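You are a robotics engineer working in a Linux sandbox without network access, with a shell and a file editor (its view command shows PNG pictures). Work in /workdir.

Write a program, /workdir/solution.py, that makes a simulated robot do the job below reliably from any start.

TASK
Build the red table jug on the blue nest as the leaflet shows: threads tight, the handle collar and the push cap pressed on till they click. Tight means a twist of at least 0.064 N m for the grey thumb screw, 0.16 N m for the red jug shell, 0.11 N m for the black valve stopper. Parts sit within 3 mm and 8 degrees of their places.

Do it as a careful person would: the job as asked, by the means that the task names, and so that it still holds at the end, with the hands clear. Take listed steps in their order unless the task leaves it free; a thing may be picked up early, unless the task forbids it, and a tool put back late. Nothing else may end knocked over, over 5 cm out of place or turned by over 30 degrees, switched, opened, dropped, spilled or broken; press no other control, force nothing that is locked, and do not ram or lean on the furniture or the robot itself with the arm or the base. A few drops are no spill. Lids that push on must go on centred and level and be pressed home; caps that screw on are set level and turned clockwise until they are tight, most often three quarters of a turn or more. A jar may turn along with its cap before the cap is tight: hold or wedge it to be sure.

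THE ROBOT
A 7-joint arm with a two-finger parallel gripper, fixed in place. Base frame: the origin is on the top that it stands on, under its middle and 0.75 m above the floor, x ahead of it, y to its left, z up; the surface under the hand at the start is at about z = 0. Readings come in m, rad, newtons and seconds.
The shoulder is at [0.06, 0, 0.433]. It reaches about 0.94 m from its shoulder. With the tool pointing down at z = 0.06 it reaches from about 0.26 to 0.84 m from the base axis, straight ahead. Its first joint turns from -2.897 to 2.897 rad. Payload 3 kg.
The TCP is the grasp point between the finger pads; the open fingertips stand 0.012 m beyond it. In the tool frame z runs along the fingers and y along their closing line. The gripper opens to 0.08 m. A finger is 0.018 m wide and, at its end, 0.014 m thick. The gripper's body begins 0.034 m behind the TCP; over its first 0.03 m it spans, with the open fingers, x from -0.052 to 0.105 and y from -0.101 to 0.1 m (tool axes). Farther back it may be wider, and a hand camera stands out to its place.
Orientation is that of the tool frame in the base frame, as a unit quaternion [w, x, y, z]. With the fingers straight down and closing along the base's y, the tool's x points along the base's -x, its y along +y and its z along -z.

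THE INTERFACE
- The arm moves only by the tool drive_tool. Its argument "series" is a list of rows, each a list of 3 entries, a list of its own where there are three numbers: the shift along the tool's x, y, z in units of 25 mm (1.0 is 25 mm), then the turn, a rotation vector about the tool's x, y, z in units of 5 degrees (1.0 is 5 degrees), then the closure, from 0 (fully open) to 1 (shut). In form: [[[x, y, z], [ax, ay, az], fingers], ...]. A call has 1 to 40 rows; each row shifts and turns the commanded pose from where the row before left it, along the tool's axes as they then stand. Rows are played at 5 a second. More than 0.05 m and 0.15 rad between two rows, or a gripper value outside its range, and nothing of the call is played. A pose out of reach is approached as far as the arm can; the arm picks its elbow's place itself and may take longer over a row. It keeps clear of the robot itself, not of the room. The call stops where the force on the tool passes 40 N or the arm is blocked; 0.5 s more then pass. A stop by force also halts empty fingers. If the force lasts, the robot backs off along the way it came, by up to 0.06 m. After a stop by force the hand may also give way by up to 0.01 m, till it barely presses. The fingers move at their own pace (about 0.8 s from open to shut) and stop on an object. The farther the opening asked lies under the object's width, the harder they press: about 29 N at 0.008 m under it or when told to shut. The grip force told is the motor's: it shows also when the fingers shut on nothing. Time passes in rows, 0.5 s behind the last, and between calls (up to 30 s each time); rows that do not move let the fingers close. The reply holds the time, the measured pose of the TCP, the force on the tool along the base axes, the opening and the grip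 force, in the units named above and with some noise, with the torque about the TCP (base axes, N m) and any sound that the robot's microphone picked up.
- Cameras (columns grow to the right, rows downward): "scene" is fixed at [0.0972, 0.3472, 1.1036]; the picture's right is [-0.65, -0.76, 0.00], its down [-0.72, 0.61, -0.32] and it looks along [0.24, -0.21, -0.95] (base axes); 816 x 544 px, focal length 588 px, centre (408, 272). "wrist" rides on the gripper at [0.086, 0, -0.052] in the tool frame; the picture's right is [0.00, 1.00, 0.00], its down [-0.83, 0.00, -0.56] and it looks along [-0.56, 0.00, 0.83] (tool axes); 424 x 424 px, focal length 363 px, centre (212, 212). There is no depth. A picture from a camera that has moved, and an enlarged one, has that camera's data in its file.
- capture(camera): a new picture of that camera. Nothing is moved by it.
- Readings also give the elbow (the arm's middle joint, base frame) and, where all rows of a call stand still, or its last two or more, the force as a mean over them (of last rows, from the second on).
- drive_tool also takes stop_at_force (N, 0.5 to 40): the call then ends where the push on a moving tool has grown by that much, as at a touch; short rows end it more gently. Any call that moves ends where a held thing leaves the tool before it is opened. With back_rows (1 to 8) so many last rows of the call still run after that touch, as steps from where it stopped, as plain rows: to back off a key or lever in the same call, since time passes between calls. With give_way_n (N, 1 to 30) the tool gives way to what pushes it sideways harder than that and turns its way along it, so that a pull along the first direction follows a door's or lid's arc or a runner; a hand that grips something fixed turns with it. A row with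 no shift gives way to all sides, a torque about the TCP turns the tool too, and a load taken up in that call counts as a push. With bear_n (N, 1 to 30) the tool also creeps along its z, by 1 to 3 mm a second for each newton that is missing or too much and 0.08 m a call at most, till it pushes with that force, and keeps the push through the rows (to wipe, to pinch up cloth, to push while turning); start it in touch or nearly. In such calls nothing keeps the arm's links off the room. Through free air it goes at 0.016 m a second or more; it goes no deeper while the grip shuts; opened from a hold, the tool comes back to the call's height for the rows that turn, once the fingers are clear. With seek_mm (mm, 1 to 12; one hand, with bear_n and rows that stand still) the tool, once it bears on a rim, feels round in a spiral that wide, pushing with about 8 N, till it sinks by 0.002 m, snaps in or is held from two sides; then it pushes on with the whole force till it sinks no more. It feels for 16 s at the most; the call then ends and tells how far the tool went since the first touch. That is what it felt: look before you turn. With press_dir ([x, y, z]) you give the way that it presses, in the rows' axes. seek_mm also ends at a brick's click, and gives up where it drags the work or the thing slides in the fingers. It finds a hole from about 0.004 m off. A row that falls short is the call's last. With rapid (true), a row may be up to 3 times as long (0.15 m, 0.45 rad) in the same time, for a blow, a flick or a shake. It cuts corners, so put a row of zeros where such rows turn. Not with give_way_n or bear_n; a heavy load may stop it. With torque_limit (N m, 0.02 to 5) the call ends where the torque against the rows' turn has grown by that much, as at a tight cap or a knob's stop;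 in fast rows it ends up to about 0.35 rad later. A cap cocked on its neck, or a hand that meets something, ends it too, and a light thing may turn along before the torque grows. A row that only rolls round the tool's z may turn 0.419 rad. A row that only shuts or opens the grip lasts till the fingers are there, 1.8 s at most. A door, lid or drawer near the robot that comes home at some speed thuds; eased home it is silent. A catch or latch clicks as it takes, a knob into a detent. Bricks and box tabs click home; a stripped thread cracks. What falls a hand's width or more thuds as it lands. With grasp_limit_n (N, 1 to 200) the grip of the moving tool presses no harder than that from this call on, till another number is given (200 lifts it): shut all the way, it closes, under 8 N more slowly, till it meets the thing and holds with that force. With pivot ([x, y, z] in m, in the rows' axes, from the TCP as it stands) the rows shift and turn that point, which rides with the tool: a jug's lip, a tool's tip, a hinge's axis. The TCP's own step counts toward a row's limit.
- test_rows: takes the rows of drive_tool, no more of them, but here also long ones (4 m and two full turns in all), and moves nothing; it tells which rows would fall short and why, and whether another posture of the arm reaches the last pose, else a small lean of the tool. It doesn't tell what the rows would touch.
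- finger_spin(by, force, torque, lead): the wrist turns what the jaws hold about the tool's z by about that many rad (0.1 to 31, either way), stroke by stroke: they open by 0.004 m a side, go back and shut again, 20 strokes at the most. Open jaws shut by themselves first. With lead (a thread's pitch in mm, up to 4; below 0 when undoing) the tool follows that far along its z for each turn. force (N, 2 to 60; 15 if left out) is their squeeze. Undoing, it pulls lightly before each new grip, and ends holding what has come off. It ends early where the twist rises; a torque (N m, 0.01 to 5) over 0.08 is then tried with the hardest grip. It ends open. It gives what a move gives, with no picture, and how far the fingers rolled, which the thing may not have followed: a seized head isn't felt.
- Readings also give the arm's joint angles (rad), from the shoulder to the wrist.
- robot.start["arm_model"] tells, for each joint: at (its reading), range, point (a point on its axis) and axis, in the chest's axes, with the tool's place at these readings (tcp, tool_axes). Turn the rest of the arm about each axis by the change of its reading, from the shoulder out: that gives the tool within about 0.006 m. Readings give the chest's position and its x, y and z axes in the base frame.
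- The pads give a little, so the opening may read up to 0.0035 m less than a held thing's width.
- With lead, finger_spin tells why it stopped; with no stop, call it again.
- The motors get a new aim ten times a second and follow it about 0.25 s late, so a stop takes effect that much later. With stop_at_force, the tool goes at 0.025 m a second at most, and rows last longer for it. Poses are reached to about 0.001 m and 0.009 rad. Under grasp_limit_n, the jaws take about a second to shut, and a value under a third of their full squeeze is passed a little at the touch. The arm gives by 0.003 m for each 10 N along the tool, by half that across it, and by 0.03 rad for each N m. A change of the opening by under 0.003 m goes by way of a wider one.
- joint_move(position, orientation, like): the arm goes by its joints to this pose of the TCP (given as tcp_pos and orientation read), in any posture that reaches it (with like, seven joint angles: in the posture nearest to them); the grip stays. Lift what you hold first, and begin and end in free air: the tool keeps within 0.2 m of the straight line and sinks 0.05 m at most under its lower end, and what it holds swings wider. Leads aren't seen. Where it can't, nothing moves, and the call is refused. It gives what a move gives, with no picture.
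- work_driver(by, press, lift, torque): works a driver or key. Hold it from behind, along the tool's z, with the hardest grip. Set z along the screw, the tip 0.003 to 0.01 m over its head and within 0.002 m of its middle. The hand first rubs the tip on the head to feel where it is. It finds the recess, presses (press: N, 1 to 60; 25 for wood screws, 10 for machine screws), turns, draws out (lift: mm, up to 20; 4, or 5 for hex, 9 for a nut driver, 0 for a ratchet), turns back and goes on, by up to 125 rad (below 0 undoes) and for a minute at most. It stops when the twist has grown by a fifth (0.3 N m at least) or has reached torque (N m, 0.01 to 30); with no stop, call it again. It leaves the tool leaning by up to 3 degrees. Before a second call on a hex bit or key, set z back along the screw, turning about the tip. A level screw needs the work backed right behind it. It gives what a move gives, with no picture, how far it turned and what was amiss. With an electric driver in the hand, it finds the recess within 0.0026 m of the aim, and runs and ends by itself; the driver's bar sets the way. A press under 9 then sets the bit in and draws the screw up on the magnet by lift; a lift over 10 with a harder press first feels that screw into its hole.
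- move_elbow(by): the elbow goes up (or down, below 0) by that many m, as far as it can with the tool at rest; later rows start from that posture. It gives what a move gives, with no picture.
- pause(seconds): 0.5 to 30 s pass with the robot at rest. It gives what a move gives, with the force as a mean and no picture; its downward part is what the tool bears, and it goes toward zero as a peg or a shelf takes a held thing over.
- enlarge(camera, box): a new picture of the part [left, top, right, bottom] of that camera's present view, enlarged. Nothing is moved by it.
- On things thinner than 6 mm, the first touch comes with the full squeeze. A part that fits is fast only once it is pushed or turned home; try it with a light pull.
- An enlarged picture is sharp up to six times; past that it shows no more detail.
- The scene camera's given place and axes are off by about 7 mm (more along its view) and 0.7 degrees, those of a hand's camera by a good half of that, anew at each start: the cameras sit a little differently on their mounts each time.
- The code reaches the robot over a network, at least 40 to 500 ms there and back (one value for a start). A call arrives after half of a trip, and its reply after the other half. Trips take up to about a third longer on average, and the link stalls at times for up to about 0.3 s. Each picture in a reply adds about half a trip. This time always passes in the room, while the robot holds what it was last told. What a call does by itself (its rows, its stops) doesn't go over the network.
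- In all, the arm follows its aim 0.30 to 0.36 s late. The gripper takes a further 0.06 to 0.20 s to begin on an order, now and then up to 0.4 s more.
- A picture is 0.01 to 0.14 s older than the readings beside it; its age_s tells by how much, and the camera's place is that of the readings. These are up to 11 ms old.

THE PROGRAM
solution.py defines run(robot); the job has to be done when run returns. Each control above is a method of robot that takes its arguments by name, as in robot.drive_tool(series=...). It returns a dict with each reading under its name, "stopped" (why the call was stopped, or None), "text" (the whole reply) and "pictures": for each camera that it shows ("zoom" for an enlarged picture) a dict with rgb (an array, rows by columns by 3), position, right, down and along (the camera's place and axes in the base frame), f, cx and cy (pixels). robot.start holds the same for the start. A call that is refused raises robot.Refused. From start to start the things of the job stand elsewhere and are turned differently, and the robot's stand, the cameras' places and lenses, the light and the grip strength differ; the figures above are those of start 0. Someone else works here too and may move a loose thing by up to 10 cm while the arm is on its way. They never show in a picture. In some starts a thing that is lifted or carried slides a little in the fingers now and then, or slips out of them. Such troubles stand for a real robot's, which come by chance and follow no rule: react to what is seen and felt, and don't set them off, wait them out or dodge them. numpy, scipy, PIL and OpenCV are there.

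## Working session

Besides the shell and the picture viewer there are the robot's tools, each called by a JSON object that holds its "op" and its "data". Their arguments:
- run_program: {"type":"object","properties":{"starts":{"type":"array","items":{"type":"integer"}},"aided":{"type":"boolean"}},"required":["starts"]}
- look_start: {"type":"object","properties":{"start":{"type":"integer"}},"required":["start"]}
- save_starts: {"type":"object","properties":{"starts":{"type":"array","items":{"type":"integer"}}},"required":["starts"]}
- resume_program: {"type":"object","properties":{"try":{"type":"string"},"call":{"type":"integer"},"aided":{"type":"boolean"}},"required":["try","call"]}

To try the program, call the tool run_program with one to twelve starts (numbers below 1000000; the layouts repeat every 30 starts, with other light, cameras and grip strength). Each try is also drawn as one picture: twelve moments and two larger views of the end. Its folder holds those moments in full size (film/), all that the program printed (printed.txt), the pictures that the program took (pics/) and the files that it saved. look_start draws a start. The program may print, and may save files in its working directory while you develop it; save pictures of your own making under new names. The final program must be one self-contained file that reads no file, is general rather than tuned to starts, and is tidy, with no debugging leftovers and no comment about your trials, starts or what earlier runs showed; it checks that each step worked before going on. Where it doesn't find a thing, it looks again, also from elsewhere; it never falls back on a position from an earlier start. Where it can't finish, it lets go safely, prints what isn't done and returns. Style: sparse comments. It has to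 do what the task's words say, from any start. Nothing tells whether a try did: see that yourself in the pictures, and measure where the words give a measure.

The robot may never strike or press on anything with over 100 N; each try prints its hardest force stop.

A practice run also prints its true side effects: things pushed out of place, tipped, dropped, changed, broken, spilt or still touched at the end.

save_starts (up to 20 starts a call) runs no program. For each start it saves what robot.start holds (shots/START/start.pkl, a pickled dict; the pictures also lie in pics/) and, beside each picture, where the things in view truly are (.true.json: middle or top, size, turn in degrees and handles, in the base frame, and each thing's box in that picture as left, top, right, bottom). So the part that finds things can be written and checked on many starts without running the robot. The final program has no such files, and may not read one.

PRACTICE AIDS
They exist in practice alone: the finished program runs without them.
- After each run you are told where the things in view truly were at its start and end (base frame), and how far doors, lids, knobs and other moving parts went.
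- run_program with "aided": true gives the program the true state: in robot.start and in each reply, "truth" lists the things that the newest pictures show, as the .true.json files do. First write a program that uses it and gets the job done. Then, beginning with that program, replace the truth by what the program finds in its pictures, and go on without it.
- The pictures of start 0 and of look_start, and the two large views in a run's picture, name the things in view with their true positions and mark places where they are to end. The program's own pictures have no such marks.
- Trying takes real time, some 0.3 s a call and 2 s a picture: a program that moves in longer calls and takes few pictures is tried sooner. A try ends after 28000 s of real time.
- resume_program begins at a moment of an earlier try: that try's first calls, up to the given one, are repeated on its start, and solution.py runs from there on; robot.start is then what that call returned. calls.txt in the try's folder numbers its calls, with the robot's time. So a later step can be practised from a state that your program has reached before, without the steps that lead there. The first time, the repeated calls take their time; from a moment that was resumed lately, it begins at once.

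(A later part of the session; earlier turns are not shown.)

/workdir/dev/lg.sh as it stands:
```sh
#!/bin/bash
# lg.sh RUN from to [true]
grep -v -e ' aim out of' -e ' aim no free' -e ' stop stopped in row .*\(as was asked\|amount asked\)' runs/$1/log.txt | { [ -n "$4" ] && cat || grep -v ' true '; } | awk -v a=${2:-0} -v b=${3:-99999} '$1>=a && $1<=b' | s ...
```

{"op": "run_program", "data": {"starts": [151,152,154,156,159,162,163,165,169,172,177], "aided": true}}

```text
start 151: the program ran to its end; ended at 2300 s after 1607 calls; force stops 1, the hardest at 40 N; side effects: tj valve is still touched; picture: runs/031_start151/film.png
truly, at the start (base frame, m): black jug foot middle [0.601, -0.09, 0.013], turned 9.0 degrees; brown rubber cushion middle [0.719, -0.279, 0.01], turned 83.0 degrees; wide glass liner middle [0.611, -0.263, 0.056], turned 86.0 degrees; white neck gasket middle [0.309, -0.191, 0.006], turned -162.0 degrees; gold trim ring middle [0.258, -0.064, 0.005], turned -155.0 degrees; steel tea strainer middle [0.514, -0.282, 0.023], turned 34.0 degrees; yellow valve pin middle [0.141, -0.193, 0.015], turned 16.0 degrees; grey thumb screw middle [0.72, -0.003, 0.013], turned -32.0 degrees; red jug shell middle [0.839, -0.276, 0.072], turned -21.0 degrees; black handle collar middle [0.039, -0.428, 0.025], turned 161.0 degrees; black valve stopper middle [0.409, -0.269, 0.014], turned 6.0 degrees; red push cap middle [0.262, -0.266, 0.009], turned 8.0 degrees; jug leaflet middle [0.452, -0.493, 0.133], turned -180.0 degrees
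truly, at the end (base frame, m): black jug foot middle [0.42, -0.155, 0.025], turned 0.0 degrees; gold trim ring middle [0.419, -0.154, 0.154], turned -153.0 degrees; yellow valve pin middle [0.516, 0.056, 0.037], turned 103.0 degrees; red jug shell middle [0.42, -0.155, 0.1], turned -11.0 degrees; black handle collar middle [0.438, -0.154, 0.139], turned -177.0 degrees; black valve stopper middle [0.42, -0.155, 0.196], turned 46.0 degrees; red push cap middle [0.262, -0.266, 0.009], turned 8.0 degrees
ve
    reply = self.note(self.robot.drive_tool(series=rows[first:first + 40], **options))
                      ~~~~~~~~~~~~~~~~~~~~~^^^^^^^^^^^^^^^^^^^^^^^^^^^^^^^^^^^^^^^^^^
  File "/workdir/dev/spy.py", line 40, in f
    if r['time']>s.limit or sum('SLID' not in e and 'HEARD' not in e for e in s.events)>s.most: raise RuntimeError('dev limit')
                                                                                                ^^^^^^^^^^^^^^^^^^^^^^^^^^^^^^^
RuntimeError: dev limit

sim 2300 real 3761 cpu 275 mem 248 ['406:SLID cushion [-0.33  0.14  3.14] 0.07', '460:Trouble stopped on the way: the held thing left ', '905:Gone the handle collar has moved', '996:HEARD thud', '996:Trouble stopped on the way: stopped in row 6: th', '1056:Trouble stopped on the way: the force on the too']

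start 152: the program ran to its end; ended at 2039 s after 1155 calls; force stops 0; side effects: none; picture: runs/031_start152/film.png
truly, at the start (base frame, m): black jug foot middle [0.458, 0.332, 0.013], turned -60.0 degrees; brown rubber cushion middle [0.505, 0.068, 0.01], turned -103.0 degrees; wide glass liner middle [0.598, 0.201, 0.056], turned 8.0 degrees; white neck gasket middle [0.342, 0.266, 0.006], turned -123.0 degrees; gold trim ring middle [0.273, 0.152, 0.005], turned -148.0 degrees; steel tea strainer middle [0.299, -0.099, 0.023], turned 17.0 degrees; yellow valve pin middle [0.547, 0.004, 0.015], turned 121.0 degrees; grey thumb screw middle [0.56, 0.436, 0.013], turned 156.0 degrees; red jug shell middle [0.817, 0.288, 0.072], turned 172.0 degrees; black handle collar middle [0.362, -0.176, 0.063], turned 45.0 degrees; black valve stopper middle [0.473, -0.26, 0.014], turned 5.0 degrees; red push cap middle [0.337, -0.005, 0.009], turned 38.0 degrees; jug leaflet middle [0.687, -0.088, 0.133], turned -135.0 degrees
truly, at the end (base frame, m): gold trim ring middle [0.442, 0.151, 0.154], turned -178.0 degrees; red jug shell middle [0.442, 0.152, 0.1], turned -150.0 degrees; black handle collar middle [0.455, 0.165, 0.139], turned -134.0 degrees; black valve stopper middle [0.442, 0.152, 0.196], turned 42.0 degrees; red push cap middle [0.442, 0.152, 0.215], turned 67.0 degrees; jug leaflet middle [0.687, -0.088, 0.133], turned -135.0 degrees
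The jug is built.
sim 2038 real 2451 cpu 159 mem 250 ['616:Trouble stopped on the way: the held thing left ', '720:SLID thumb screw [0.93 0.22 1.21] 0.20', '1058:Gone the neck gasket has moved']

start 154: the program ran to its end; ended at 1299 s after 847 calls; force stops 0; side effects: none; picture: runs/031_start154/film.png
truly, at the start (base frame, m): black jug foot middle [0.428, 0.323, 0.013], turned -155.0 degrees; brown rubber cushion middle [0.523, 0.399, 0.01], turned 42.0 degrees; wide glass liner middle [0.568, 0.117, 0.056], turned 50.0 degrees; white neck gasket middle [0.36, 0.231, 0.006], turned -130.0 degrees; gold trim ring middle [0.284, 0.032, 0.005], turned -97.0 degrees; steel tea strainer middle [0.285, -0.104, 0.023], turned -11.0 degrees; yellow valve pin middle [0.483, 0.154, 0.015], turned -32.0 degrees; grey thumb screw middle [0.65, 0.383, 0.013], turned -41.0 degrees; red jug shell middle [0.706, 0.223, 0.072], turned 139.0 degrees; black handle collar middle [0.331, -0.297, 0.025], turned 79.0 degrees; black valve stopper middle [0.506, 0.009, 0.014], turned -173.0 degrees; red push cap middle [0.299, 0.204, 0.009], turned -57.0 degrees
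truly, at the end (base frame, m): black jug foot middle [0.407, 0.117, 0.025], turned -138.0 degrees; gold trim ring middle [0.406, 0.116, 0.154], turned -97.0 degrees; red jug shell middle [0.407, 0.117, 0.1], turned -5.0 degrees; black handle collar middle [0.419, 0.13, 0.139], turned -134.0 degrees; black valve stopper middle [0.407, 0.117, 0.196], turned -43.0 degrees; red push cap middle [0.407, 0.117, 0.215], turned -109.0 degrees; jug leaflet middle [0.702, -0.063, 0.133], turned -137.0 degrees
The jug is built.
sim 1299 real 1838 cpu 195 mem 247 ['884:SLID handle collar [ 0.74 -0.14  1.27] 2.22', '1182:NoWay no room to set the valve pin down']

start 156: the program ran to its end; ended at 1257 s after 877 calls; force stops 0; side effects: none; picture: runs/031_start156/film.png
truly, at the start (base frame, m): black jug foot middle [0.033, 0.527, 0.013], turned -65.0 degrees; brown rubber cushion middle [0.122, 0.762, 0.01], turned 62.0 degrees; wide glass liner middle [0.278, 0.407, 0.056], turned 116.0 degrees; white neck gasket middle [0.027, 0.38, 0.006], turned -63.0 degrees; gold trim ring middle [0.212, 0.155, 0.005], turned -87.0 degrees; steel tea strainer middle [0.18, 0.438, 0.023], turned 123.0 degrees; yellow valve pin middle [0.253, 0.225, 0.015], turned -23.0 degrees; grey thumb screw middle [0.179, 0.574, 0.013], turned -59.0 degrees; red jug shell middle [0.285, 0.547, 0.072], turned 176.0 degrees; black handle collar middle [0.359, -0.041, 0.025], turned -123.0 degrees; black valve stopper middle [0.301, 0.298, 0.014], turned -11.0 degrees; red push cap middle [0.368, -0.043, 0.009], turned -154.0 degrees; jug leaflet middle [0.491, 0.329, 0.133], turned -88.0 degrees
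truly, at the end (base frame, m): black jug foot middle [0.155, 0.32, 0.025], turned 178.0 degrees; gold trim ring middle [0.155, 0.32, 0.154], turned -57.0 degrees; red jug shell middle [0.155, 0.32, 0.1], turned 3.0 degrees; black handle collar middle [0.155, 0.338, 0.139], turned -90.0 degrees; black valve stopper middle [0.155, 0.32, 0.196], turned 58.0 degrees; red push cap middle [0.155, 0.32, 0.215], turned -94.0 degrees; jug leaflet middle [0.491, 0.329, 0.133], turned -88.0 degrees
The jug is built.
sim 1257 real 1753 cpu 164 mem 249 ['897:SLID handle collar [0.71 0.03 4.49] -6.11']

start 159: the program ran to its end; ended at 83 s after 52 calls; force stops 1, the hardest at 40 N; side effects: none; picture: runs/031_start159/film.png
truly, at the start (base frame, m): black jug foot middle [0.495, 0.359, 0.013], turned -136.0 degrees; brown rubber cushion middle [0.653, 0.564, 0.01], turned -173.0 degrees; wide glass liner middle [0.638, 0.138, 0.056], turned -129.0 degrees; white neck gasket middle [0.586, 0.036, 0.006], turned -1.0 degrees; gold trim ring middle [0.406, 0.007, 0.005], turned 136.0 degrees; steel tea strainer middle [0.489, 0.058, 0.023], turned -160.0 degrees; yellow valve pin middle [0.351, -0.038, 0.015], turned -95.0 degrees; grey thumb screw middle [0.641, 0.345, 0.013], turned 48.0 degrees; red jug shell middle [0.811, 0.245, 0.072], turned -122.0 degrees; black handle collar middle [0.353, 0.181, 0.054], turned -115.0 degrees; black valve stopper middle [0.292, -0.183, 0.014], turned 78.0 degrees; red push cap middle [0.559, 0.282, 0.009], turned 94.0 degrees
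truly, at the end (base frame, m): black jug foot middle [0.495, 0.359, 0.013], turned -136.0 degrees; brown rubber cushion middle [0.653, 0.564, 0.01], turned -173.0 degrees; wide glass liner middle [0.638, 0.138, 0.056], turned -129.0 degrees; white neck gasket middle [0.586, 0.036, 0.006], turned -1.0 degrees; gold trim ring middle [0.406, 0.007, 0.005], turned 136.0 degrees; steel tea strainer middle [0.489, 0.058, 0.023], turned -160.0 degrees; yellow valve pin middle [0.351, -0.038, 0.015], turned -95.0 degrees; grey thumb screw middle [0.641, 0.345, 0.013], turned 48.0 degrees; red jug shell middle [0.811, 0.245, 0.072], turned -122.0 degrees; black handle collar middle [0.353, 0.181, 0.054], turned -115.0 degrees; black valve stopper middle [0.292, -0.183, 0.014], turned 78.0 degrees; red push cap middle [0.559, 0.282, 0.009], turned 94.0 degrees; jug leaflet middle [0.682, -0.08, 0.133], turned -134.0 degrees
Stopped, as stopped on the way: the force on the tool passed its limit at 40 N (the readings are from after the stop); the commanded pose is now the measured one. Not fitted: jug foot, thumb screw, cushion, glass liner, neck gasket, jug shell, trim ring, tea strainer, handle collar, valve stopper, valve pin, push cap.
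sim 83 real 82 cpu 8 mem 143 []

start 162: the program ran to its end; ended at 1296 s after 916 calls; force stops 0; side effects: none; picture: runs/031_start162/film.png
truly, at the start (base frame, m): black jug foot middle [0.381, 0.354, 0.013], turned 163.0 degrees; brown rubber cushion middle [0.497, 0.551, 0.01], turned 5.0 degrees; wide glass liner middle [0.445, 0.043, 0.056], turned 47.0 degrees; white neck gasket middle [0.499, 0.148, 0.006], turned 154.0 degrees; gold trim ring middle [0.219, 0.297, 0.005], turned 4.0 degrees; steel tea strainer middle [0.209, 0.087, 0.023], turned -113.0 degrees; yellow valve pin middle [0.561, 0.128, 0.015], turned 26.0 degrees; grey thumb screw middle [0.476, 0.271, 0.013], turned -114.0 degrees; red jug shell middle [0.643, 0.294, 0.072], turned 17.0 degrees; black handle collar middle [0.256, -0.14, 0.063], turned 45.0 degrees; black valve stopper middle [0.237, -0.011, 0.014], turned -131.0 degrees; red push cap middle [0.362, -0.075, 0.009], turned 79.0 degrees; jug leaflet middle [0.56, -0.065, 0.133], turned -135.0 degrees
truly, at the end (base frame, m): black jug foot middle [0.336, 0.187, 0.025], turned 132.0 degrees; gold trim ring middle [0.335, 0.187, 0.154], turned -27.0 degrees; red jug shell middle [0.336, 0.187, 0.1], turned -127.0 degrees; black handle collar middle [0.349, 0.2, 0.139], turned -134.0 degrees; black valve stopper middle [0.336, 0.187, 0.196], turned -126.0 degrees; red push cap middle [0.336, 0.187, 0.215], turned 49.0 degrees; jug leaflet middle [0.56, -0.065, 0.133], turned -135.0 degrees
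The jug is built.
sim 1296 real 1846 cpu 108 mem 249 ['808:SLID handle collar [ 0.95 -0.15  0.16] -0.57']

start 163: the program ran to its end; ended at 1898 s after 1200 calls; force stops 0; side effects: none; picture: runs/031_start163/film.png
truly, at the start (base frame, m): black jug foot middle [0.246, 0.599, 0.013], turned 110.0 degrees; brown rubber cushion middle [0.041, 0.598, 0.01], turned -97.0 degrees; wide glass liner middle [0.383, 0.595, 0.056], turned 5.0 degrees; white neck gasket middle [0.073, 0.36, 0.006], turned -177.0 degrees; gold trim ring middle [0.308, 0.265, 0.005], turned -135.0 degrees; steel tea strainer middle [0.262, 0.348, 0.023], turned 34.0 degrees; yellow valve pin middle [0.214, 0.399, 0.015], turned 46.0 degrees; red jug shell middle [0.156, 0.744, 0.072], turned -113.0 degrees; black handle collar middle [0.381, 0.107, 0.024], turned 104.0 degrees; black valve stopper middle [0.029, 0.466, 0.014], turned 29.0 degrees; red push cap middle [0.323, 0.439, 0.009], turned -79.0 degrees; jug leaflet middle [0.545, 0.484, 0.133], turned -89.0 degrees
truly, at the end (base frame, m): black jug foot middle [0.205, 0.47, 0.025], turned 88.0 degrees; gold trim ring middle [0.205, 0.47, 0.154], turned -17.0 degrees; red jug shell middle [0.205, 0.47, 0.1], turned 104.0 degrees; black handle collar middle [0.205, 0.488, 0.139], turned -91.0 degrees; black valve stopper middle [0.205, 0.47, 0.196], turned -25.0 degrees; red push cap middle [0.205, 0.47, 0.215], turned -18.0 degrees; jug leaflet middle [0.546, 0.484, 0.133], turned -89.0 degrees
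The jug is built.
sim 1898 real 2540 cpu 266 mem 252 ['592:HEARD thud', '592:Trouble stopped on the way: the held thing left ', '1018:SLID trim ring [2.78 0.1  5.21] -10.46', '1063:SLID trim ring [-2.1  -0.32  2.55] 2.63', '1127:SLID trim ring [ 1.57  0.24 -1.28] -6.69', '1249:NoWay no room to set the handle collar down']

start 165: the program ran to its end; ended at 1782 s after 1085 calls; force stops 0; side effects: none; picture: runs/031_start165/film.png
truly, at the start (base frame, m): black jug foot middle [0.484, 0.289, 0.013], turned -105.0 degrees; brown rubber cushion middle [0.529, 0.441, 0.01], turned -126.0 degrees; wide glass liner middle [0.567, 0.17, 0.056], turned 48.0 degrees; white neck gasket middle [0.484, -0.062, 0.006], turned -26.0 degrees; gold trim ring middle [0.328, -0.015, 0.005], turned 125.0 degrees; steel tea strainer middle [0.484, 0.045, 0.023], turned 97.0 degrees; yellow valve pin middle [0.503, 0.12, 0.015], turned 47.0 degrees; grey thumb screw middle [0.666, 0.317, 0.013], turned 49.0 degrees; red jug shell middle [0.808, 0.253, 0.072], turned -163.0 degrees; black handle collar middle [0.404, -0.259, 0.025], turned 72.0 degrees; black valve stopper middle [0.259, 0.19, 0.014], turned -125.0 degrees; red push cap middle [0.238, 0.048, 0.009], turned 170.0 degrees
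truly, at the end (base frame, m): black jug foot middle [0.407, 0.117, 0.025], turned -135.0 degrees; gold trim ring middle [0.406, 0.117, 0.154], turned 156.0 degrees; red jug shell middle [0.407, 0.117, 0.1], turned 31.0 degrees; black handle collar middle [0.419, 0.131, 0.139], turned -132.0 degrees; black valve stopper middle [0.407, 0.117, 0.196], turned -114.0 degrees; red push cap middle [0.407, 0.117, 0.215], turned 140.0 degrees; jug leaflet middle [0.652, -0.095, 0.133], turned -135.0 degrees
The jug is built.
sim 1782 real 2594 cpu 193 mem 248 ['591:SLID jug shell [-0.27 -0.04  3.2 ] -0.20', '1078:SLID handle collar [-0.8   0.06  0.16] 3.10', '1142:Trouble stopped on the way: stopped in row 6: th']

start 169: the program ran to its end; ended at 1792 s after 1074 calls; force stops 0; side effects: none; picture: runs/031_start169/film.png
truly, at the start (base frame, m): black jug foot middle [0.658, -0.236, 0.013], turned -98.0 degrees; brown rubber cushion middle [0.357, -0.418, 0.01], turned -165.0 degrees; wide glass liner middle [0.498, -0.252, 0.056], turned -34.0 degrees; white neck gasket middle [0.267, -0.144, 0.006], turned 101.0 degrees; gold trim ring middle [0.243, -0.292, 0.005], turned -81.0 degrees; steel tea strainer middle [0.451, -0.378, 0.023], turned 158.0 degrees; yellow valve pin middle [0.566, -0.345, 0.015], turned 106.0 degrees; grey thumb screw middle [0.393, -0.118, 0.013], turned 152.0 degrees; red jug shell middle [0.775, -0.465, 0.072], turned -114.0 degrees; black handle collar middle [0.087, -0.52, 0.026], turned -90.0 degrees; black valve stopper middle [0.094, -0.307, 0.014], turned -119.0 degrees; red push cap middle [-0.021, -0.335, 0.009], turned 143.0 degrees; jug leaflet middle [0.408, -0.58, 0.133], turned -177.0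 degrees
truly, at the end (base frame, m): black jug foot middle [0.37, -0.255, 0.025], turned -92.0 degrees; gold trim ring middle [0.37, -0.255, 0.154], turned -49.0 degrees; red jug shell middle [0.37, -0.255, 0.1], turned -109.0 degrees; black handle collar middle [0.388, -0.255, 0.139], turned -180.0 degrees; black valve stopper middle [0.37, -0.255, 0.196], turned -54.0 degrees; red push cap middle [0.37, -0.255, 0.215], turned -158.0 degrees; jug leaflet middle [0.408, -0.58, 0.133], turned -177.0 degrees
The jug is built.
sim 1791 real 2436 cpu 159 mem 253 ['1061:SLID handle collar [ 3.46 -0.05 -1.45] -7.28', '1352:SLID handle collar [-1.23  0.07  0.69] 4.93']

start 172: the program ran to its end; ended at 1317 s after 933 calls; force stops 0; side effects: none; picture: runs/031_start172/film.png
truly, at the start (base frame, m): black jug foot middle [0.605, 0.249, 0.013], turned 80.0 degrees; brown rubber cushion middle [0.779, 0.251, 0.01], turned 60.0 degrees; wide glass liner middle [0.647, 0.108, 0.056], turned 129.0 degrees; white neck gasket middle [0.377, 0.182, 0.006], turned 41.0 degrees; gold trim ring middle [0.353, 0.053, 0.005], turned -173.0 degrees; steel tea strainer middle [0.6, 0.028, 0.023], turned -17.0 degrees; yellow valve pin middle [0.495, 0.059, 0.015], turned 145.0 degrees; grey thumb screw middle [0.563, 0.39, 0.013], turned 103.0 degrees; red jug shell middle [0.884, 0.325, 0.072], turned 68.0 degrees; black handle collar middle [0.53, -0.074, 0.013], turned -120.0 degrees; black valve stopper middle [0.534, -0.253, 0.014], turned 118.0 degrees; red push cap middle [0.47, -0.312, 0.009], turned -141.0 degrees; jug leaflet middle [0.764, -0.064, 0.133], turned -137.0 degrees
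truly, at the end (base frame, m): black jug foot middle [0.513, 0.152, 0.025], turned 43.0 degrees; gold trim ring middle [0.512, 0.152, 0.154], turned -172.0 degrees; red jug shell middle [0.513, 0.152, 0.1], turned 48.0 degrees; black handle collar middle [0.525, 0.165, 0.139], turned -135.0 degrees; black valve stopper middle [0.513, 0.152, 0.196], turned 96.0 degrees; red push cap middle [0.513, 0.152, 0.215], turned -82.0 degrees; jug leaflet middle [0.764, -0.064, 0.133], turned -137.0 degrees
The jug is built.
sim 1317 real 1882 cpu 154 mem 252 ['682:SLID jug shell [-2.35  0.05  0.63] 2.21', '973:SLID handle collar [4.2  0.25 1.38] -4.31']

start 177: the program ran to its end; ended at 76 s after 51 calls; force stops 1, the hardest at 76 N; side effects: none; picture: runs/031_start177/film.png
truly, at the start (base frame, m): black jug foot middle [0.464, 0.458, 0.013], turned 134.0 degrees; brown rubber cushion middle [0.588, 0.282, 0.01], turned -89.0 degrees; wide glass liner middle [0.74, 0.541, 0.056], turned -139.0 degrees; white neck gasket middle [0.515, 0.361, 0.006], turned 17.0 degrees; gold trim ring middle [0.358, 0.222, 0.005], turned 47.0 degrees; steel tea strainer middle [0.391, 0.099, 0.023], turned -177.0 degrees; yellow valve pin middle [0.486, -0.203, 0.015], turned -90.0 degrees; grey thumb screw middle [0.754, 0.203, 0.013], turned -169.0 degrees; red jug shell middle [0.634, 0.135, 0.072], turned 138.0 degrees; black handle collar middle [0.479, -0.038, 0.025], turned 23.0 degrees; black valve stopper middle [0.299, 0.047, 0.014], turned 5.0 degrees; red push cap middle [0.294, 0.26, 0.009], turned 129.0 degrees
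truly, at the end (base frame, m): black jug foot middle [0.464, 0.458, 0.013], turned 134.0 degrees; brown rubber cushion middle [0.588, 0.282, 0.01], turned -89.0 degrees; wide glass liner middle [0.74, 0.541, 0.056], turned -139.0 degrees; white neck gasket middle [0.515, 0.361, 0.006], turned 17.0 degrees; gold trim ring middle [0.358, 0.222, 0.005], turned 47.0 degrees; steel tea strainer middle [0.391, 0.099, 0.023], turned -177.0 degrees; yellow valve pin middle [0.486, -0.203, 0.015], turned -90.0 degrees; grey thumb screw middle [0.754, 0.203, 0.013], turned -169.0 degrees; red jug shell middle [0.634, 0.135, 0.072], turned 138.0 degrees; black handle collar middle [0.479, -0.038, 0.025], turned 23.0 degrees; black valve stopper middle [0.299, 0.047, 0.014], turned 5.0 degrees; red push cap middle [0.294, 0.26, 0.009], turned 129.0 degrees; jug leaflet middle [0.712, -0.055, 0.133], turned -135.0 degrees
Stopped, as stopped on the way: the force on the tool passed its limit at 76 N (the readings are from after the stop); the commanded pose is now the measured one. Not fitted: jug foot, thumb screw, cushion, glass liner, neck gasket, jug shell, trim ring, tea strainer, handle collar, valve stopper, valve pin, push cap.
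sim 76 real 75 cpu 8 mem 144 []
```

```bash
cd /workdir; W=220 dev/lg.sh 031_start159 0 100 | tail -30; echo; W=220 dev/lg.sh 031_start177 0 100 | tail -20; tail -12 runs/031_start159/calls.txt | cut -c1-300;  tail -8 runs/031_start177/calls.txt | cut -c1-300
```

```text
5 #4 nest [0.48 0.19 0. ] 0.92
40 #26 cal 7 7 [476.43 187.57 0. ] 44.64 [-2.16 -1.48 -0.65] [0.39 -0.08 0.18] 0.73 [0.72 -0.25 0. ]
40 #26 bench 44.64 0.82 [90. 342. 0.] [-414. -432.] [571.5 351. ]
81 #51 stop the force on the tool passed its limit at 40 N (the readings are from after the stop); the commanded pose is n [-4.50 3.90 0.90]

3 #3 nest [0.48 0.18 0. ] 0.92
36 #25 cal 7 7 [477.1 186.43 0. ] 44.79 [2.03 1.84 1.33] [0.23 0.07 0.01] 0.77 [-0.2 0.64 0. ]
36 #25 bench 44.79 0.81 [78. 348. 0.] [-423. -423.] [544.5 351. ]
75 #50 stop the force on the tool passed its limit at 76 N (the readings are from after the stop); the commanded pose is n [-29.30 16.30 -1.40]
41 64.4 s capture
42 66.9 s joint_move
43 67.9 s drive_tool
44 68.1 s capture
45 70.1 s joint_move
46 71.0 s drive_tool
47 71.2 s capture
48 77.4 s joint_move
49 78.4 s drive_tool
50 78.6 s capture
51 81.3 s joint_move
52 82.7 s drive_tool
44 64.2 s joint_move
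45 65.1 s drive_tool
46 65.2 s capture
47 71.2 s joint_move
48 72.2 s drive_tool
49 72.2 s capture
50 74.8 s joint_move
51 76.2 s drive_tool
```

```bash
cd /workdir; cat src/h_survey.py src/e_plan.py src/f_eyes.py
```

```text
# ---------------------------------------------------------------- the bench

class Ground:
    """Where the views show the bare mat, on a plan round the nest."""

    def __init__(self, views, frame, cell, room):
        self.frame, self.cell, self.points = frame, cell, grid((0, 0), 0.81, cell, 0)
        self.mat, self.count, total = np.zeros((3, *self.points.shape[:2]), np.float32)
        for view in views:
            covered = np.zeros_like(view.clear)
            for name, (shape, pose) in room.things.items():
                if isinstance(name, Thing) or name in ("stand", "nest", "leaflet"):
                    cv2.fillConvexPoly(covered, cv2.convexHull(np.rint(view.project(pose @ shape.skin)).astype(np.int32)), 1)
            pixels = view.project(frame @ self.points)
            seen = view.shows(pixels) & (sample(cv2.dilate(covered, np.ones((9, 9))), pixels) == 0)
            fit = view.colour("mat", pixels) * seen
            self.mat, self.count, total = np.maximum(self.mat, fit), self.count + seen, total + fit
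        self.share = total / np.maximum(self.count, 1)

    def leaflet(self):
        """The pose of the middle of the leaflet's front edge, and how well its outline matches."""
        taken, field = np.where(self.count > 0, 1 - self.mat, 0.5), grid((0, 0), 0.26, self.cell, 0)
        finds = []
        for yaw in (np.arange(4)[:, None] * TAU / 4 + np.radians(np.arange(-6, 7, 1.5))).ravel():
            x, y, _ = np.moveaxis(field @ yawed(yaw), -1, 0)
            inside, around = (np.abs(x) < 0.21) & (y > 0) & (y < 0.12), (np.abs(x) < 0.24) & (y > -0.03) & (y < 0.06)
            around &= ~inside
            scores = smeared(taken, (inside / inside.sum() - around / around.sum()).astype(np.float32))
            x, y, _ = np.moveaxis(self.points @ yawed(yaw), -1, 0)
            scores[(y < 0.1) | (y > 0.45) | (np.abs(x) > 0.3)] = 0
            finds.append(Find(scores.max(), self.frame @ Pose(self.points[peak(scores)], yawed(yaw))))
        return best(finds)

    def squares(self, half):
        """The places that look most like a square plate of this size."""
        reach = np.abs(grid((0, 0), half + 0.015, self.cell, 0)).max(-1)
        inside, around = reach < half, reach > half + self.cell
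        taken = np.where(self.count > 0, 1 - self.mat, 0.4)
        scores = smeared(taken, (inside / inside.sum() - around / around.sum()).astype(np.float32))
        tops = (scores == ndimage.maximum_filter(scores, len(reach))) & (scores > 0.3)
        return leading([Find(score, self.frame @ Pose(point)) for score, point in zip(scores[tops], self.points[tops])], 4)

    def edge(self, axis, side):
        """Where the mat ends to one side of the nest, or else as far as it was seen."""
        places = side * np.moveaxis(self.points[..., axis], axis, 0)[::side, 0]
        seen = np.moveaxis((self.count > 0) & (np.abs(self.points[..., 1 - axis]) < 0.56), axis, 0)[::side]
        share = np.moveaxis(self.share, axis, 0)[::side]
        span = round(0.018 / self.cell)
        both = seen[:-span] & seen[span:]
        drops = ((share[:-span] - share[span:]) * both).sum(1) / np.maximum(both.sum(1), 0.15 / self.cell)
        drops = ndimage.uniform_filter1d(drops, span) * (places[:-span] > 0.28)
        if drops.max() > 0.2:
            return side * (places[drops.argmax()] + span * self.cell / 2)
        return side * places[(share * seen).sum(1) > 0.05 / self.cell].max()


class Survey:
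    """Finds the nest, the bench's furniture and the parts."""
    SURE = 0.93
    STANDING, ASKEW = np.array([4 * MM, 4 * MM, 0, 0, 0, 0]), np.array([3 * MM] * 3 + [0.07] * 3)

    def __init__(self, eyes):
        self.eyes, self.mover, self.arm, self.room = eyes, eyes.mover, eyes.arm, eyes.mover.room
        self.views = []
        self.nest = self.low = self.high = None

    def look_round(self):
        eyes, room = self.eyes, self.room
        self.find_nest()
        self.calibrate(0.46, np.linspace(-1.8, 3.4, 7))
        self.map_bench()
        self.views += self.sweep(0)
        self.map_bench()
        room.floor = 0.15
        self.calibrate(0.25, (-1.2, 0.9, 3.0))
        self.map_bench()
        if not self.find_standing():
            room.floor = 0.28
            self.mover.rise(0.32)
            self.views += self.sweep(1)
            room.floor = 0.15
            self.find_standing()
        self.find_post()
        for part in STEPS:
            if part not in room.things and part is not COLLAR:
                self.hunt(part, self.standing(part, self.views, self.places()))
        self.find_collar()
        self.map_clutter()
        room.floor = 0.0

    def find_nest(self):
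        """Finds the nest from high above, where nothing stands in the way."""
        arm, eyes = self.arm, self.eyes
        views = [View(arm.robot.start["pictures"][camera]) for camera in ("scene", "wrist")]
        self.room.things["camera"] = Shape(Block((-60, -60, -60), (60, 60, 60), 30)), views[0].camera
        self.mover.rise(0.34)
        self.room.floor = 0.28
        for bearing in (None, 0.0, 0.9, -0.9, 1.7, -1.7):
            if bearing is not None:
                self.mover.travel(Pose(0.38 * spoke(np.array(bearing)) + 0.4 * UP, pointing(bearing, 0.2)))
                views = views[-4:] + [eyes.shoot(), eyes.scene()]
            near, score = spot_nest(views)
            if score > (0.8 if bearing is None else 0.55) and eyes.aim(near, 0.44, heading(near), 0.2):
                (self.nest, score), = match_nest([eyes.shoot()], near)
                log('nest', self.nest.p, score)  #D
                if score > 0.45:
                    return
        raise Trouble("the nest wasn't found")

    def calibrate(self, distance, sides):
        eyes = self.eyes
        for shift in (0, 0.4, -0.3):
            self.views += eyes.orbit(self.nest.p + 0.012 * UP, distance, np.array(sides) + shift, skip=("nest",))
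            eyes.tint = np.median([view.balance[:2] for view in self.views], 0)
            for view in self.views:
                view.balance[:2] = eyes.tint
            views = [view for view in self.views if view.shows(view.project(self.nest @ BOLTS)).all()]
            matches = [(view, pose) for view, (pose, score) in zip(views, match_nest(views, self.nest.p)) if score > 0.4]
            if len(matches) < 3:
                continue
            yaw = heading(self.nest.R[:, 0])
            nest = Pose(self.nest.p, yawed(yaw + wrap(heading(matches[0][1].R[:, 0]) - yaw, TAU / 4)))
            nest, correction, score = calibrate(views, nest, eyes.correction, matches)
            log('cal', len(views), len(matches), nest.p / MM, np.degrees(heading(nest.R[:, 0])), correction.p / MM, np.degrees(turn_of(correction.R)), score, reading_bias(self.views) / MM)  #D
            if score > 0.45:
                self.nest, eyes.correction, self.arm.bias = nest, correction, reading_bias(self.views)
                self.arm.note(self.arm.reply)
                for view in self.views:
                    view.camera = view.given @ correction
                return
        raise Trouble("the nest couldn't be measured")

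    def map_bench(self):
        """The leaflet stands at the back; that tells the nest's right and left, and where to expect walls."""
        things = self.room.things
        things.pop("leaflet", None)
        leaflet = Ground(self.views, self.nest, 6 * MM, self.room).leaflet()
        if leaflet.score < 0.4:
            raise Trouble("the leaflet wasn't found")
        quarters = np.round(heading(self.nest.R.T @ leaflet.pose.R[:, 0]) / (TAU / 4))
        self.nest = self.nest @ Pose(R=yawed(quarters * TAU / 4))
        things["nest"] = NEST, self.nest
        things["leaflet"] = LEAFLET, refit(self.views, SHEET, leaflet.pose, [10 * MM, 8 * MM, 0, 0, 0, 0.03])[0]
        ground = Ground(self.views, self.nest, 4.5 * MM, self.room)
        self.low, self.high = (np.array([ground.edge(axis, side) for axis in (0, 1)]) for side in (-1, 1))
        left, back = self.low[0] / MM + 5, self.high[1] / MM - 5
        things["walls"] = Shape(Block((-1500, back, 0), (1500, 1500, 1500)), Block((-1500, -1500, 0), (left, 1500, 1500))), self.nest
        log('bench', np.degrees(heading(self.nest.R[:, 0])), leaflet.score, self.nest.inverse() @ leaflet.pose.p / MM, self.low / MM, self.high / MM)  #D

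    def sweep(self, phase):
        """Pictures of the whole bench."""
        views = []
        for i, y in enumerate((0.22, 0.02, -0.18)):
            for j, x in enumerate(np.linspace(-0.42, 0.42, 5)[::(-1) ** i]):
                point = self.nest @ [x, y, 0.03]
                if np.linalg.norm(point) > 0.17 and self.eyes.aim(point, 0.45, heading(point) + 0.5 * (-1) ** (i + j + phase) + phase, 0.3):
                    views.append(self.eyes.shoot())
        return views

    def places(self, near=None, half=0.0):
        if near is not None:
            return grid(near, half, 3 * MM, 0)
        x, y = np.meshgrid(*[np.arange(max(a, -0.7), min(b, 0.7), 4 * MM) for a, b in zip(self.low, self.high)], indexing="ij")
        return self.nest @ np.stack([x, y, np.zeros_like(x)], -1)

    def vacant(self, thing, pose):
        """Whether no other known thing stands there."""
        return (all(np.linalg.norm((pose @ thing.shape.core - place @ shape.core)[:2]) > 0.9 * shape.solids[0].radius
                    for shape, place in self.room.near(pose.p * [1, 1, 0], thing, COLLAR))
                and self.room.distance(pose @ thing.shape.skin, (thing, "clutter", "tall", "nest")).min() > -6 * MM)

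    def standing(self, thing, views, places):
        """Likely places where the thing stands upright, the best first."""
        shape, axes = thing.shape, self.nest.R
        spots = [spot for spot in blobs(views, thing, places, True) if self.room.distance(spot[None] + 0.02 * UP, ("clutter", "tall")) > 0]
        finds = [Search(views, thing, spot + shape.core[2] * UP, 0.015).lying(axes) for spot in spots[:9]]
        finds = [find for find in finds if find.score > 0.25 and self.vacant(thing, find.pose)]
        finds = finds[:2] + leading(finds[2:], 2)
        return leading([confirm(views, thing, find, self.STANDING, self.room) for find in finds], 3)

    def spots(self, part, views, places):
        """The places where most of the part's colour lies."""
        return [spot for spot in blobs(views, part, places, False) if self.room.distance(spot[None] + 0.02 * UP, ("clutter", "tall")) > 0
                and self.vacant(part, Pose(spot + 0.5 * UP - part.shape.core))][:3]

    def fallen(self, part, views, spots, rests=None):
        """Likely poses of the part lying in any way near the spots, the best first."""
        finds = []
        for spot in spots:
            search = Search(views, part, spot + min(part.shape.high[1], part.top / 2) * UP, min(0.5 * part.shape.span, 0.03) + 0.006)
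            finds += search.any_way(part.shape.rests if rests is None else rests)
        return leading([confirm(views, part, find, self.ASKEW, self.room) for find in leading(finds, 4)], 3)

    def find_standing(self):
        """Finds the parts that stand upright on the mat; tells whether none is missing."""
        wanted = [part for part in STEPS if part is not COLLAR and part not in self.room.things]
        finds = [(find, part) for part in wanted for find in self.standing(part, self.views, self.places())]
        for find, part in sorted(finds, key=lambda pair: -pair[0].score):
            if find.score > self.SURE and part not in self.room.things and self.vacant(part, find.pose):
                self.accept(part, find)
        return all(part in self.room.things for part in wanted)

    def find_post(self):
        squares = Ground(self.views, self.nest, 3 * MM, self.room).squares(POST.shape.high[0])
        self.accept(POST, best(confirm(self.views, POST, find, self.STANDING, self.room) for find in squares))

    def find_collar(self):
        if POST in self.room.things:
            hung = self.room.pose(POST).raised(POST.shape.high[2] - COLLAR.shape.solids[0].section[4, 1])
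            search = Search(self.views, COLLAR, hung.p, 0.02)
            find = best(search.match(pose, 3 * MM) for pose in turned(hung, 48))
            log('hung', find.score)  #D
            if find.score > 0.3 and self.accept(COLLAR, confirm(self.close_views(COLLAR, find.pose), COLLAR, find, self.ASKEW, self.room)):
                return
        self.hunt(COLLAR, self.fallen(COLLAR, self.views, self.spots(COLLAR, self.views, self.places())))

    def accept(self, thing, find):
        log('accept', thing.name, find.score, find.pose and find.pose.p / MM, find.pose and find.pose.R[2])  #D
        if find.score > self.SURE:
            self.room.put(thing, find.pose)
        return find.score > self.SURE

    def close_views(self, thing, pose):
        return self.eyes.orbit(pose @ thing.shape.core, 0.3, (-1.3, 0.1, 1.5, 2.9), max(0.11, 3.4 * thing.shape.span), (thing, "clutter"))

    def hunt(self, part, finds):
        """Goes to look closely at the likeliest finds; tells whether the part was found."""
        tried = []
        for find in leading(finds, 5):
            spot = find.pose @ part.shape.core * [1, 1, 0]
            log('hunt', part.name, find.score, spot / MM)  #D
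            if all(np.linalg.norm(spot - other) > part.shape.span / 2 for other in tried):
                tried.append(spot)
                if self.accept(part, self.examine(part, self.close_views(part, find.pose), spot)):
                    return True
        return False

    def examine(self, part, views, spot):
        """The best pose for the part in close views of a spot."""
        found = best(self.fallen(part, views, [spot]))
        if part is not COLLAR:
            search = Search(views, part, spot + part.shape.core[2] * UP, 0.02)
            upright = confirm(views, part, search.lying(np.eye(3)), self.STANDING, self.room)
            log('examine', part.name, found.score, found.pose and found.pose.R[2], upright.score)  #D
            if upright.score > max(found.score - 0.1, self.SURE):
                return upright
        if found.score < self.SURE + 0.15:
            sides = [0.0] if part.shape.round else np.arange(8) * TAU / 8
            leaning = [turn([0, tilt, 0]) @ yawed(side) for tilt in (0.65, 1.3, 1.9, 2.5) for side in sides]
            found = best([found, *self.fallen(part, views, [spot], leaning)])
        return found

    def relocate(self, part, near):
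        """Finds a part that was moved or dropped near a point, or else anywhere on the bench."""
        self.room.things.pop(part, None)
        self.mover.rise(0.21)
        self.room.floor = 0.15
        try:
            for attempt in range(3):
                if attempt == 0 and near is not None:
                    views = self.eyes.orbit(near * [1, 1, 0], 0.4, (-1.0, 0.3, 1.6, 2.9), skip=list(self.room.things))
                    places = self.places(near, 0.2)
                else:
                    views, places = self.sweep(attempt), self.places()
< truncated lines 265-359 >
...and, with what it holds, through the room."""

    def __init__(self, arm, room):
        self.arm, self.room, self.kinematics = arm, room, arm.kinematics
        self.load = np.zeros((0, 3))

    def outline(self):
        return np.vstack([hand(self.arm.width), self.load])

    def forearm_clearance(self, joints):
        _, points, axes = self.kinematics.forward(joints)
        elbow, wrist, _, flange = points[3:]
        bulge = wrist + 0.08 * axes[5]
        points = np.vstack([np.linspace(elbow, wrist, 7), np.linspace(wrist - 0.24 * axes[4], bulge, 6),
                            np.linspace(bulge, wrist, 3), np.linspace(wrist, flange - 0.107 * axes[6], 3)])
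        return min(self.room.distance(points, ("column",), 0.12).min(), points[:, 2].min()) - 0.07

    def posture(self, goal):
        joints = self.kinematics.solve(goal, self.arm.joints, 0.02)
        return joints if joints is not None and self.forearm_clearance(joints) > 0 else None

    def onward(self, goal, joints, most=1.3):
        """Joint angles for the goal in the same kind of posture as those given, or None."""
        found = self.kinematics.solve(goal, joints, 3)
        return found if found is not None and np.abs(found - joints).max() < most else None

    def above(self, pose, joints, height, room=0.0):
        """The way up to a height, shifted or leant as far as the arm and the room asked for need, and the joint angles there; or None."""
        if height <= pose.p[2]:
            return [pose], joints
        outward, outline = spoke(heading(pose.p - self.kinematics.shoulder)), self.outline()
        least = min(self.room.clearance(pose @ outline) - 1.5 * MM, 5 * MM)
        for shift, lean in LIFTS:
            lifted = Pose(pose.p + UP * (height - pose.p[2]) + shift * outward, turn(lean * np.cross(UP, outward)) @ pose.R)
            way = line(pose, lifted)
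            if all(self.kinematics.roomy(step, 0.05) for step in way[1:]):
                clearance = self.room.clearance(spread(way, outline))
                found = self.onward(lifted, joints) if clearance.min() > least and clearance[-1] > room else None
                if found is not None:
                    return [pose, lifted], found
        return None

    def wriggle(self, pose, joints, height, room=0.0):
        """The same for a winding way round whatever hangs over the hand."""
        outline = self.outline()
        least = min(self.room.clearance(pose @ outline) - 1.5 * MM, 4 * MM)
        waiting, seen, order = [(0.0, 0, [pose], joints)], set(), itertools.count(1)
        while waiting and len(seen) < 500:
            _, _, way, joints = heapq.heappop(waiting)
            here = way[-1]
            cell = tuple(np.rint(np.r_[here.p / 0.015, turn_of(pose.R.T @ here.R) / 0.12]))
            if cell in seen:
                continue
            seen.add(cell)
            clearance = self.room.clearance(spread(line(way[max(len(way) - 2, 0)], here), outline))
            joints = self.onward(here, joints, 0.45) if len(way) > 1 and clearance.min() > least else joints
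            if clearance.min() <= least or joints is None or (len(way) > 1 and self.forearm_clearance(joints) < 0):
                continue
            if here.p[2] >= height and clearance[-1] > room:
                return way, joints
            steps = [here.backed(0.025), here.raised(0.03)] + [here.shifted(0.02 * spoke(angle)) for angle in np.arange(6) * TAU / 6]
            steps += [Pose(here.p, turn(0.17 * axis) @ here.R) for axis in np.r_[np.eye(3), -np.eye(3)]]
            for step in steps:
                cost = 0.004 * len(way) - min(step.p[2], height) - 0.06 * step.tilt - 0.8 * min(clearance[-1], 0.02)
                heapq.heappush(waiting, (cost, next(order), way + [step], joints))
        return None

    def sweep(self, start, goal):
        """Poses and joint angles on the way by the joints."""
        joints = np.linspace(start, goal, int((np.abs(goal - start) * [1, 1, 1, 1, 0.5, 0.5, 0.3]).max() / 0.03) + 2)
        return [self.kinematics.forward(q)[0] for q in joints], joints

    def route(self, goal, joints, margin, thorough):
        """The ways up to both ends of the swing that leads to the goal: low with a load, else over the heads of the parts."""
        start, outline = self.arm.pose, self.outline()
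        cruise = 0.19 if not len(self.load) and np.linalg.norm((goal.p - start.p)[:2]) > 0.1 else 0
        heights = np.r_[0, np.arange(min(start.p[2], goal.p[2]) + 0.025, 0.62, 0.03)]
        heights = sorted(heights, key=lambda height: max(height, min(start.p[2], goal.p[2])) < cruise)
        options = [(self.above, height, room) for room in (0.0, margin) for height in heights]
        options += [(self.wriggle, height, margin) for height in (0.2, 0.3, 0.4, 0.5) if thorough]
        best = -0.6 * margin, None
        for lift, height, room in options:
            if best[0] >= 0 or (best[1] and lift == self.wriggle):
                break
            first = lift(start, self.arm.joints, height, room)
            last = first and lift(goal, joints, height, room)
            if last is None:
                continue
            poses, angles = self.sweep(first[1], last[1])
            slack = self.room.clearance(spread(poses, outline)).min() - margin
            if slack > best[0]:
                slack = min(slack, *(self.forearm_clearance(q) + 2 * MM for q in angles[::3]))
            if slack > min(best[0] + MM, 0):
                best = slack, (first, last)
        if best[1] is None:
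            log('DUMP', 'route', goal, joints)  #D
            raise NoWay("no free way")
        if max(len(best[1][0][0]), len(best[1][1][0])) > 2: log('wriggle', len(best[1][0][0]), len(best[1][1][0]), best[0] / MM)  #D
        return best[1]

    def swing(self, goal, joints):
        """Goes by the joints, in pieces that each stay near their chord."""
        poses, angles = self.sweep(self.arm.joints, joints)
        points, first, most = np.array([pose.p for pose in poses]), 0, len(poses)
        poses[-1] = goal
        while first < len(poses) - 1:
            last = min(first + most, len(poses) - 1)
            while last > first + 1:
                piece = points[first:last + 1]
                stray = np.linalg.norm(piece - np.linspace(piece[0], piece[-1], len(piece)), axis=1).max()
                if stray < 0.14 and piece[:, 2].min() > min(piece[0, 2], piece[-1, 2]) - 0.03:
                    break
                last = (first + 2 * last) // 3
            try:
                self.arm.jump(poses[last], angles[last])
            except self.arm.robot.Refused as refusal:
                most = (last - first + 1) // 2
                if most < 4:
                    raise NoWay(str(refusal)) from None
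                continue
            self.check()
            first = last

    def check(self):
        if self.arm.reply["stopped"]:
            raise Trouble("stopped on the way: " + self.arm.reply["stopped"])

    def slide(self, *goals, step=0.04):
        if max(self.arm.pose.gap(goals[-1])) > MM:
            self.arm.glide(*goals, step=step)
            self.check()

    def rise(self, height):
        pose, joints = self.arm.pose, self.arm.joints
        lifted = self.above(pose, joints, height) or self.wriggle(pose, joints, height)
        self.slide(*lifted[0] if lifted else [pose.raised(height - pose.p[2])])

    def travel(self, goal, joints=None, thorough=True):
        joints = self.posture(goal) if joints is None else joints
        if joints is None:
            raise NoWay("out of reach")
        (up, _), (down, joints) = self.route(goal, joints, 16 * MM, thorough)
        self.slide(*up[1:] or up)
        self.swing(down[-1], joints)
        self.slide(*down[::-1])
        if self.arm.pose.gap(goal)[0] > 8 * MM:
            raise NoWay("the arm fell short")


def line(start, goal):
    length, angle = start.gap(goal)
    return [start.toward(goal, share) for share in np.linspace(0, 1, int((length + 0.1 * angle) / 0.012) + 2)]
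# ---------------------------------------------------------------- looking

def grid(centre, half, cell, height):
    steps = np.arange(-round(half / cell), round(half / cell) + 1) * cell
    x, y = np.meshgrid(centre[0] + steps, centre[1] + steps, indexing="ij")
    return np.stack([x, y, np.full_like(x, height)], -1)


def disc(outer, cell, inner=-1.0):
    radii = np.linalg.norm(grid((0, 0), outer, cell, 0), axis=-1)
    kernel = ((radii <= outer) & (radii > inner)).astype(np.float32)
    return kernel / kernel.sum()


def smeared(image, kernel):
    return cv2.filter2D(image.astype(np.float32), -1, kernel, borderType=cv2.BORDER_CONSTANT)


def peak(scores):
    return np.unravel_index(np.argmax(scores), scores.shape)


class Eyes:
    def __init__(self, mover):
        self.mover, self.arm, self.robot = mover, mover.arm, mover.arm.robot
        self.lens = View(self.robot.start["pictures"]["wrist"])
        self.correction, self.tint = Pose(), None

    def scene(self):
        return View(self.robot.capture(camera="scene")["pictures"]["scene"])

    def shoot(self, point=None, size=None):
        """A picture from the hand, enlarged to a field of this size round the point."""
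        camera, limit = self.arm.pose @ MOUNT @ self.correction, self.lens.size.min()
        half = np.inf if size is None else self.lens.focal * size / 2 / np.linalg.norm(point - camera.p)
        if half < 0.45 * limit:
            middle = np.clip(self.lens.project(point, camera), half, limit - half)
            picture = self.robot.enlarge(camera="wrist", box=np.r_[middle - half, middle + half].tolist())["pictures"]["zoom"]
        else:
            picture = self.robot.capture(camera="wrist")["pictures"]["wrist"]
        view = View(picture, self.correction, self.arm.width)
        view.hand = self.arm.pose.shifted(self.arm.bias)
        if self.tint is not None:
            view.balance[:2] = self.tint
        return view

    def orbit(self, point, distance, sides, size=None, skip=()):
        """Pictures of the point from these sides, counted from the way that the arm reaches out."""
        views = []
        for i, side in enumerate(sides[::1 if self.arm.joints[6] > -0.8 else -1]):
            if self.aim(point, distance, heading(point) + side, 0.35 * (i % 2), 0.8, skip):
                views.append(self.shoot(point, size))
        return views

    def aim(self, point, distance, yaw=None, lean=0.0, stray=np.pi, skip=()):
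        """Moves the camera to see the point, from as near the given side and slant as is free."""
        mover, present = self.mover, heading(-self.arm.pose.R[:, 0])
        wishes = [(abs(swing) * (0.3 if yaw is None else 1) + 2 * abs(slant - lean) + 5 * extra, swing, slant, extra)
                  for swing in np.arange(-7, 9) * TAU / 16 if abs(swing) <= stray
                  for slant in lean + np.array([0, -0.2, 0.2, -0.4, 0.4, -0.6]) if -0.45 < slant < 0.65
                  for extra in (0, 0.06, 0.14)]
        outline, tries = mover.outline(), 0
        for _, swing, slant, extra in sorted(wishes):
            axes = pointing((present if yaw is None else yaw) + swing, slant)
            pose = Pose(point - axes @ (MOUNT @ [0, 0, distance + extra]), axes)
            sight = np.linspace(pose @ MOUNT.p, point + 0.03 * unit(pose @ MOUNT.p - point), 40)
            free = mover.room.clearance(pose @ outline) > 20 * MM and mover.room.distance(sight, skip).min() > 0
            joints = mover.posture(pose) if free and tries < 8 else None
            if joints is not None:
                tries += 1
                with contextlib.suppress(NoWay):
                    mover.travel(pose, joints, thorough=tries in (3, 8))
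                    return True
        return False


# ---------------------------------------------------------------- the nest and the camera's mount

def spot_nest(views):
    """The likeliest place of the nest, and how much of it looks blue."""
    cell = 5 * MM
    points = grid((0.3, 0), 0.7, cell, 12 * MM)
    points[np.linalg.norm(points, axis=-1) > 0.8] = 0
    blue = np.max([view.plan("blue", points)[0] for view in views], 0)
    scores = smeared(blue, disc(0.065, cell)) - smeared(blue, disc(0.14, cell, 0.1))
    return points[peak(scores)] * [1, 1, 0], scores.max()


def match_nest(views, near):
    """The nest's pose in each view, at the heading that suits them all, and how well it matches."""
    points, field = grid(near, 0.135, 1.5 * MM, 14 * MM), grid((0, 0), 0.09, 1.5 * MM, 16.3 * MM)
    plans = [view.plan("blue", points)[0].astype(np.float32) for view in views]
    found = []
    for yaw in np.radians(np.arange(0, 90, 2)):
        local = field @ yawed(yaw)
        square = np.abs(local[..., :2]).max(-1)
        others = (np.linalg.norm(local[..., None, :] - BOLTS, axis=-1).min(-1) < 4.5 * MM, square < 10 * MM,
                  np.abs(square - 0.074) < 7 * MM)
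        plate = (square < 63 * MM) & ~others[0] & ~others[1]
        pattern = plate / plate.sum() - sum(weight * area / area.sum() for weight, area in zip((0.25, 0.25, 0.5), others))
        tables = [cv2.matchTemplate(plan, pattern.astype(np.float32), cv2.TM_CCORR) for plan in plans]
        found.append([(Pose(points[60:, 60:][peak(table)] * [1, 1, 0], yawed(yaw)), table.max()) for table in tables])
    return max(found, key=lambda matches: sum(score for _, score in matches))


def calibrate(views, nest, correction, matches=()):
    """Finds the nest's pose and the camera's true seat on the hand together."""
    def place(values, view):
        return (Pose(nest.p + values[:3], nest.R @ yawed(values[3])),
                view.given @ correction @ Pose(values[4:7], turn(values[7:])))

    def misses(values):
        rows = [values / prior]
        for view, match in matches:
            pose, camera = place(values, view)
            match = match @ Pose(R=yawed(np.pi / 2 * np.round(heading(match.R.T @ nest.R[:, 0]) / (np.pi / 2))))
            rows.append((view.project(pose @ BOLTS, camera) - view.project(match @ BOLTS)).ravel())
        return np.concatenate(rows)

    prior = np.array([0.01, 0.01, 0.1 * MM, 0.03] + [0.005] * 3 + [0.01] * 3)
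    rough = optimize.least_squares(misses, np.zeros(10), loss="soft_l1", x_scale=prior).x
    values, score = fit(views, NEST, lambda v, view: place(rough + v, view), prior, 3 * MM, rounds=3)
    pose, camera = place(rough + values, views[0])
    return Pose(pose.p * [1, 1, 0], pose.R), views[0].given.inverse() @ camera, score


def reading_bias(views):
    """How far the arm's readings lie beside the places that its camera is told."""
    gaps = np.concatenate([view.hand.p - view.given @ MOUNT.inverse().p for view in views])
    terms = np.vstack([np.c_[np.eye(3)[:, :2], view.hand.R] for view in views])
    return np.r_[optimize.least_squares(lambda x: (terms @ x - gaps / MM), np.zeros(5), loss="soft_l1", f_scale=0.2).x[:2] * MM, 0]
```

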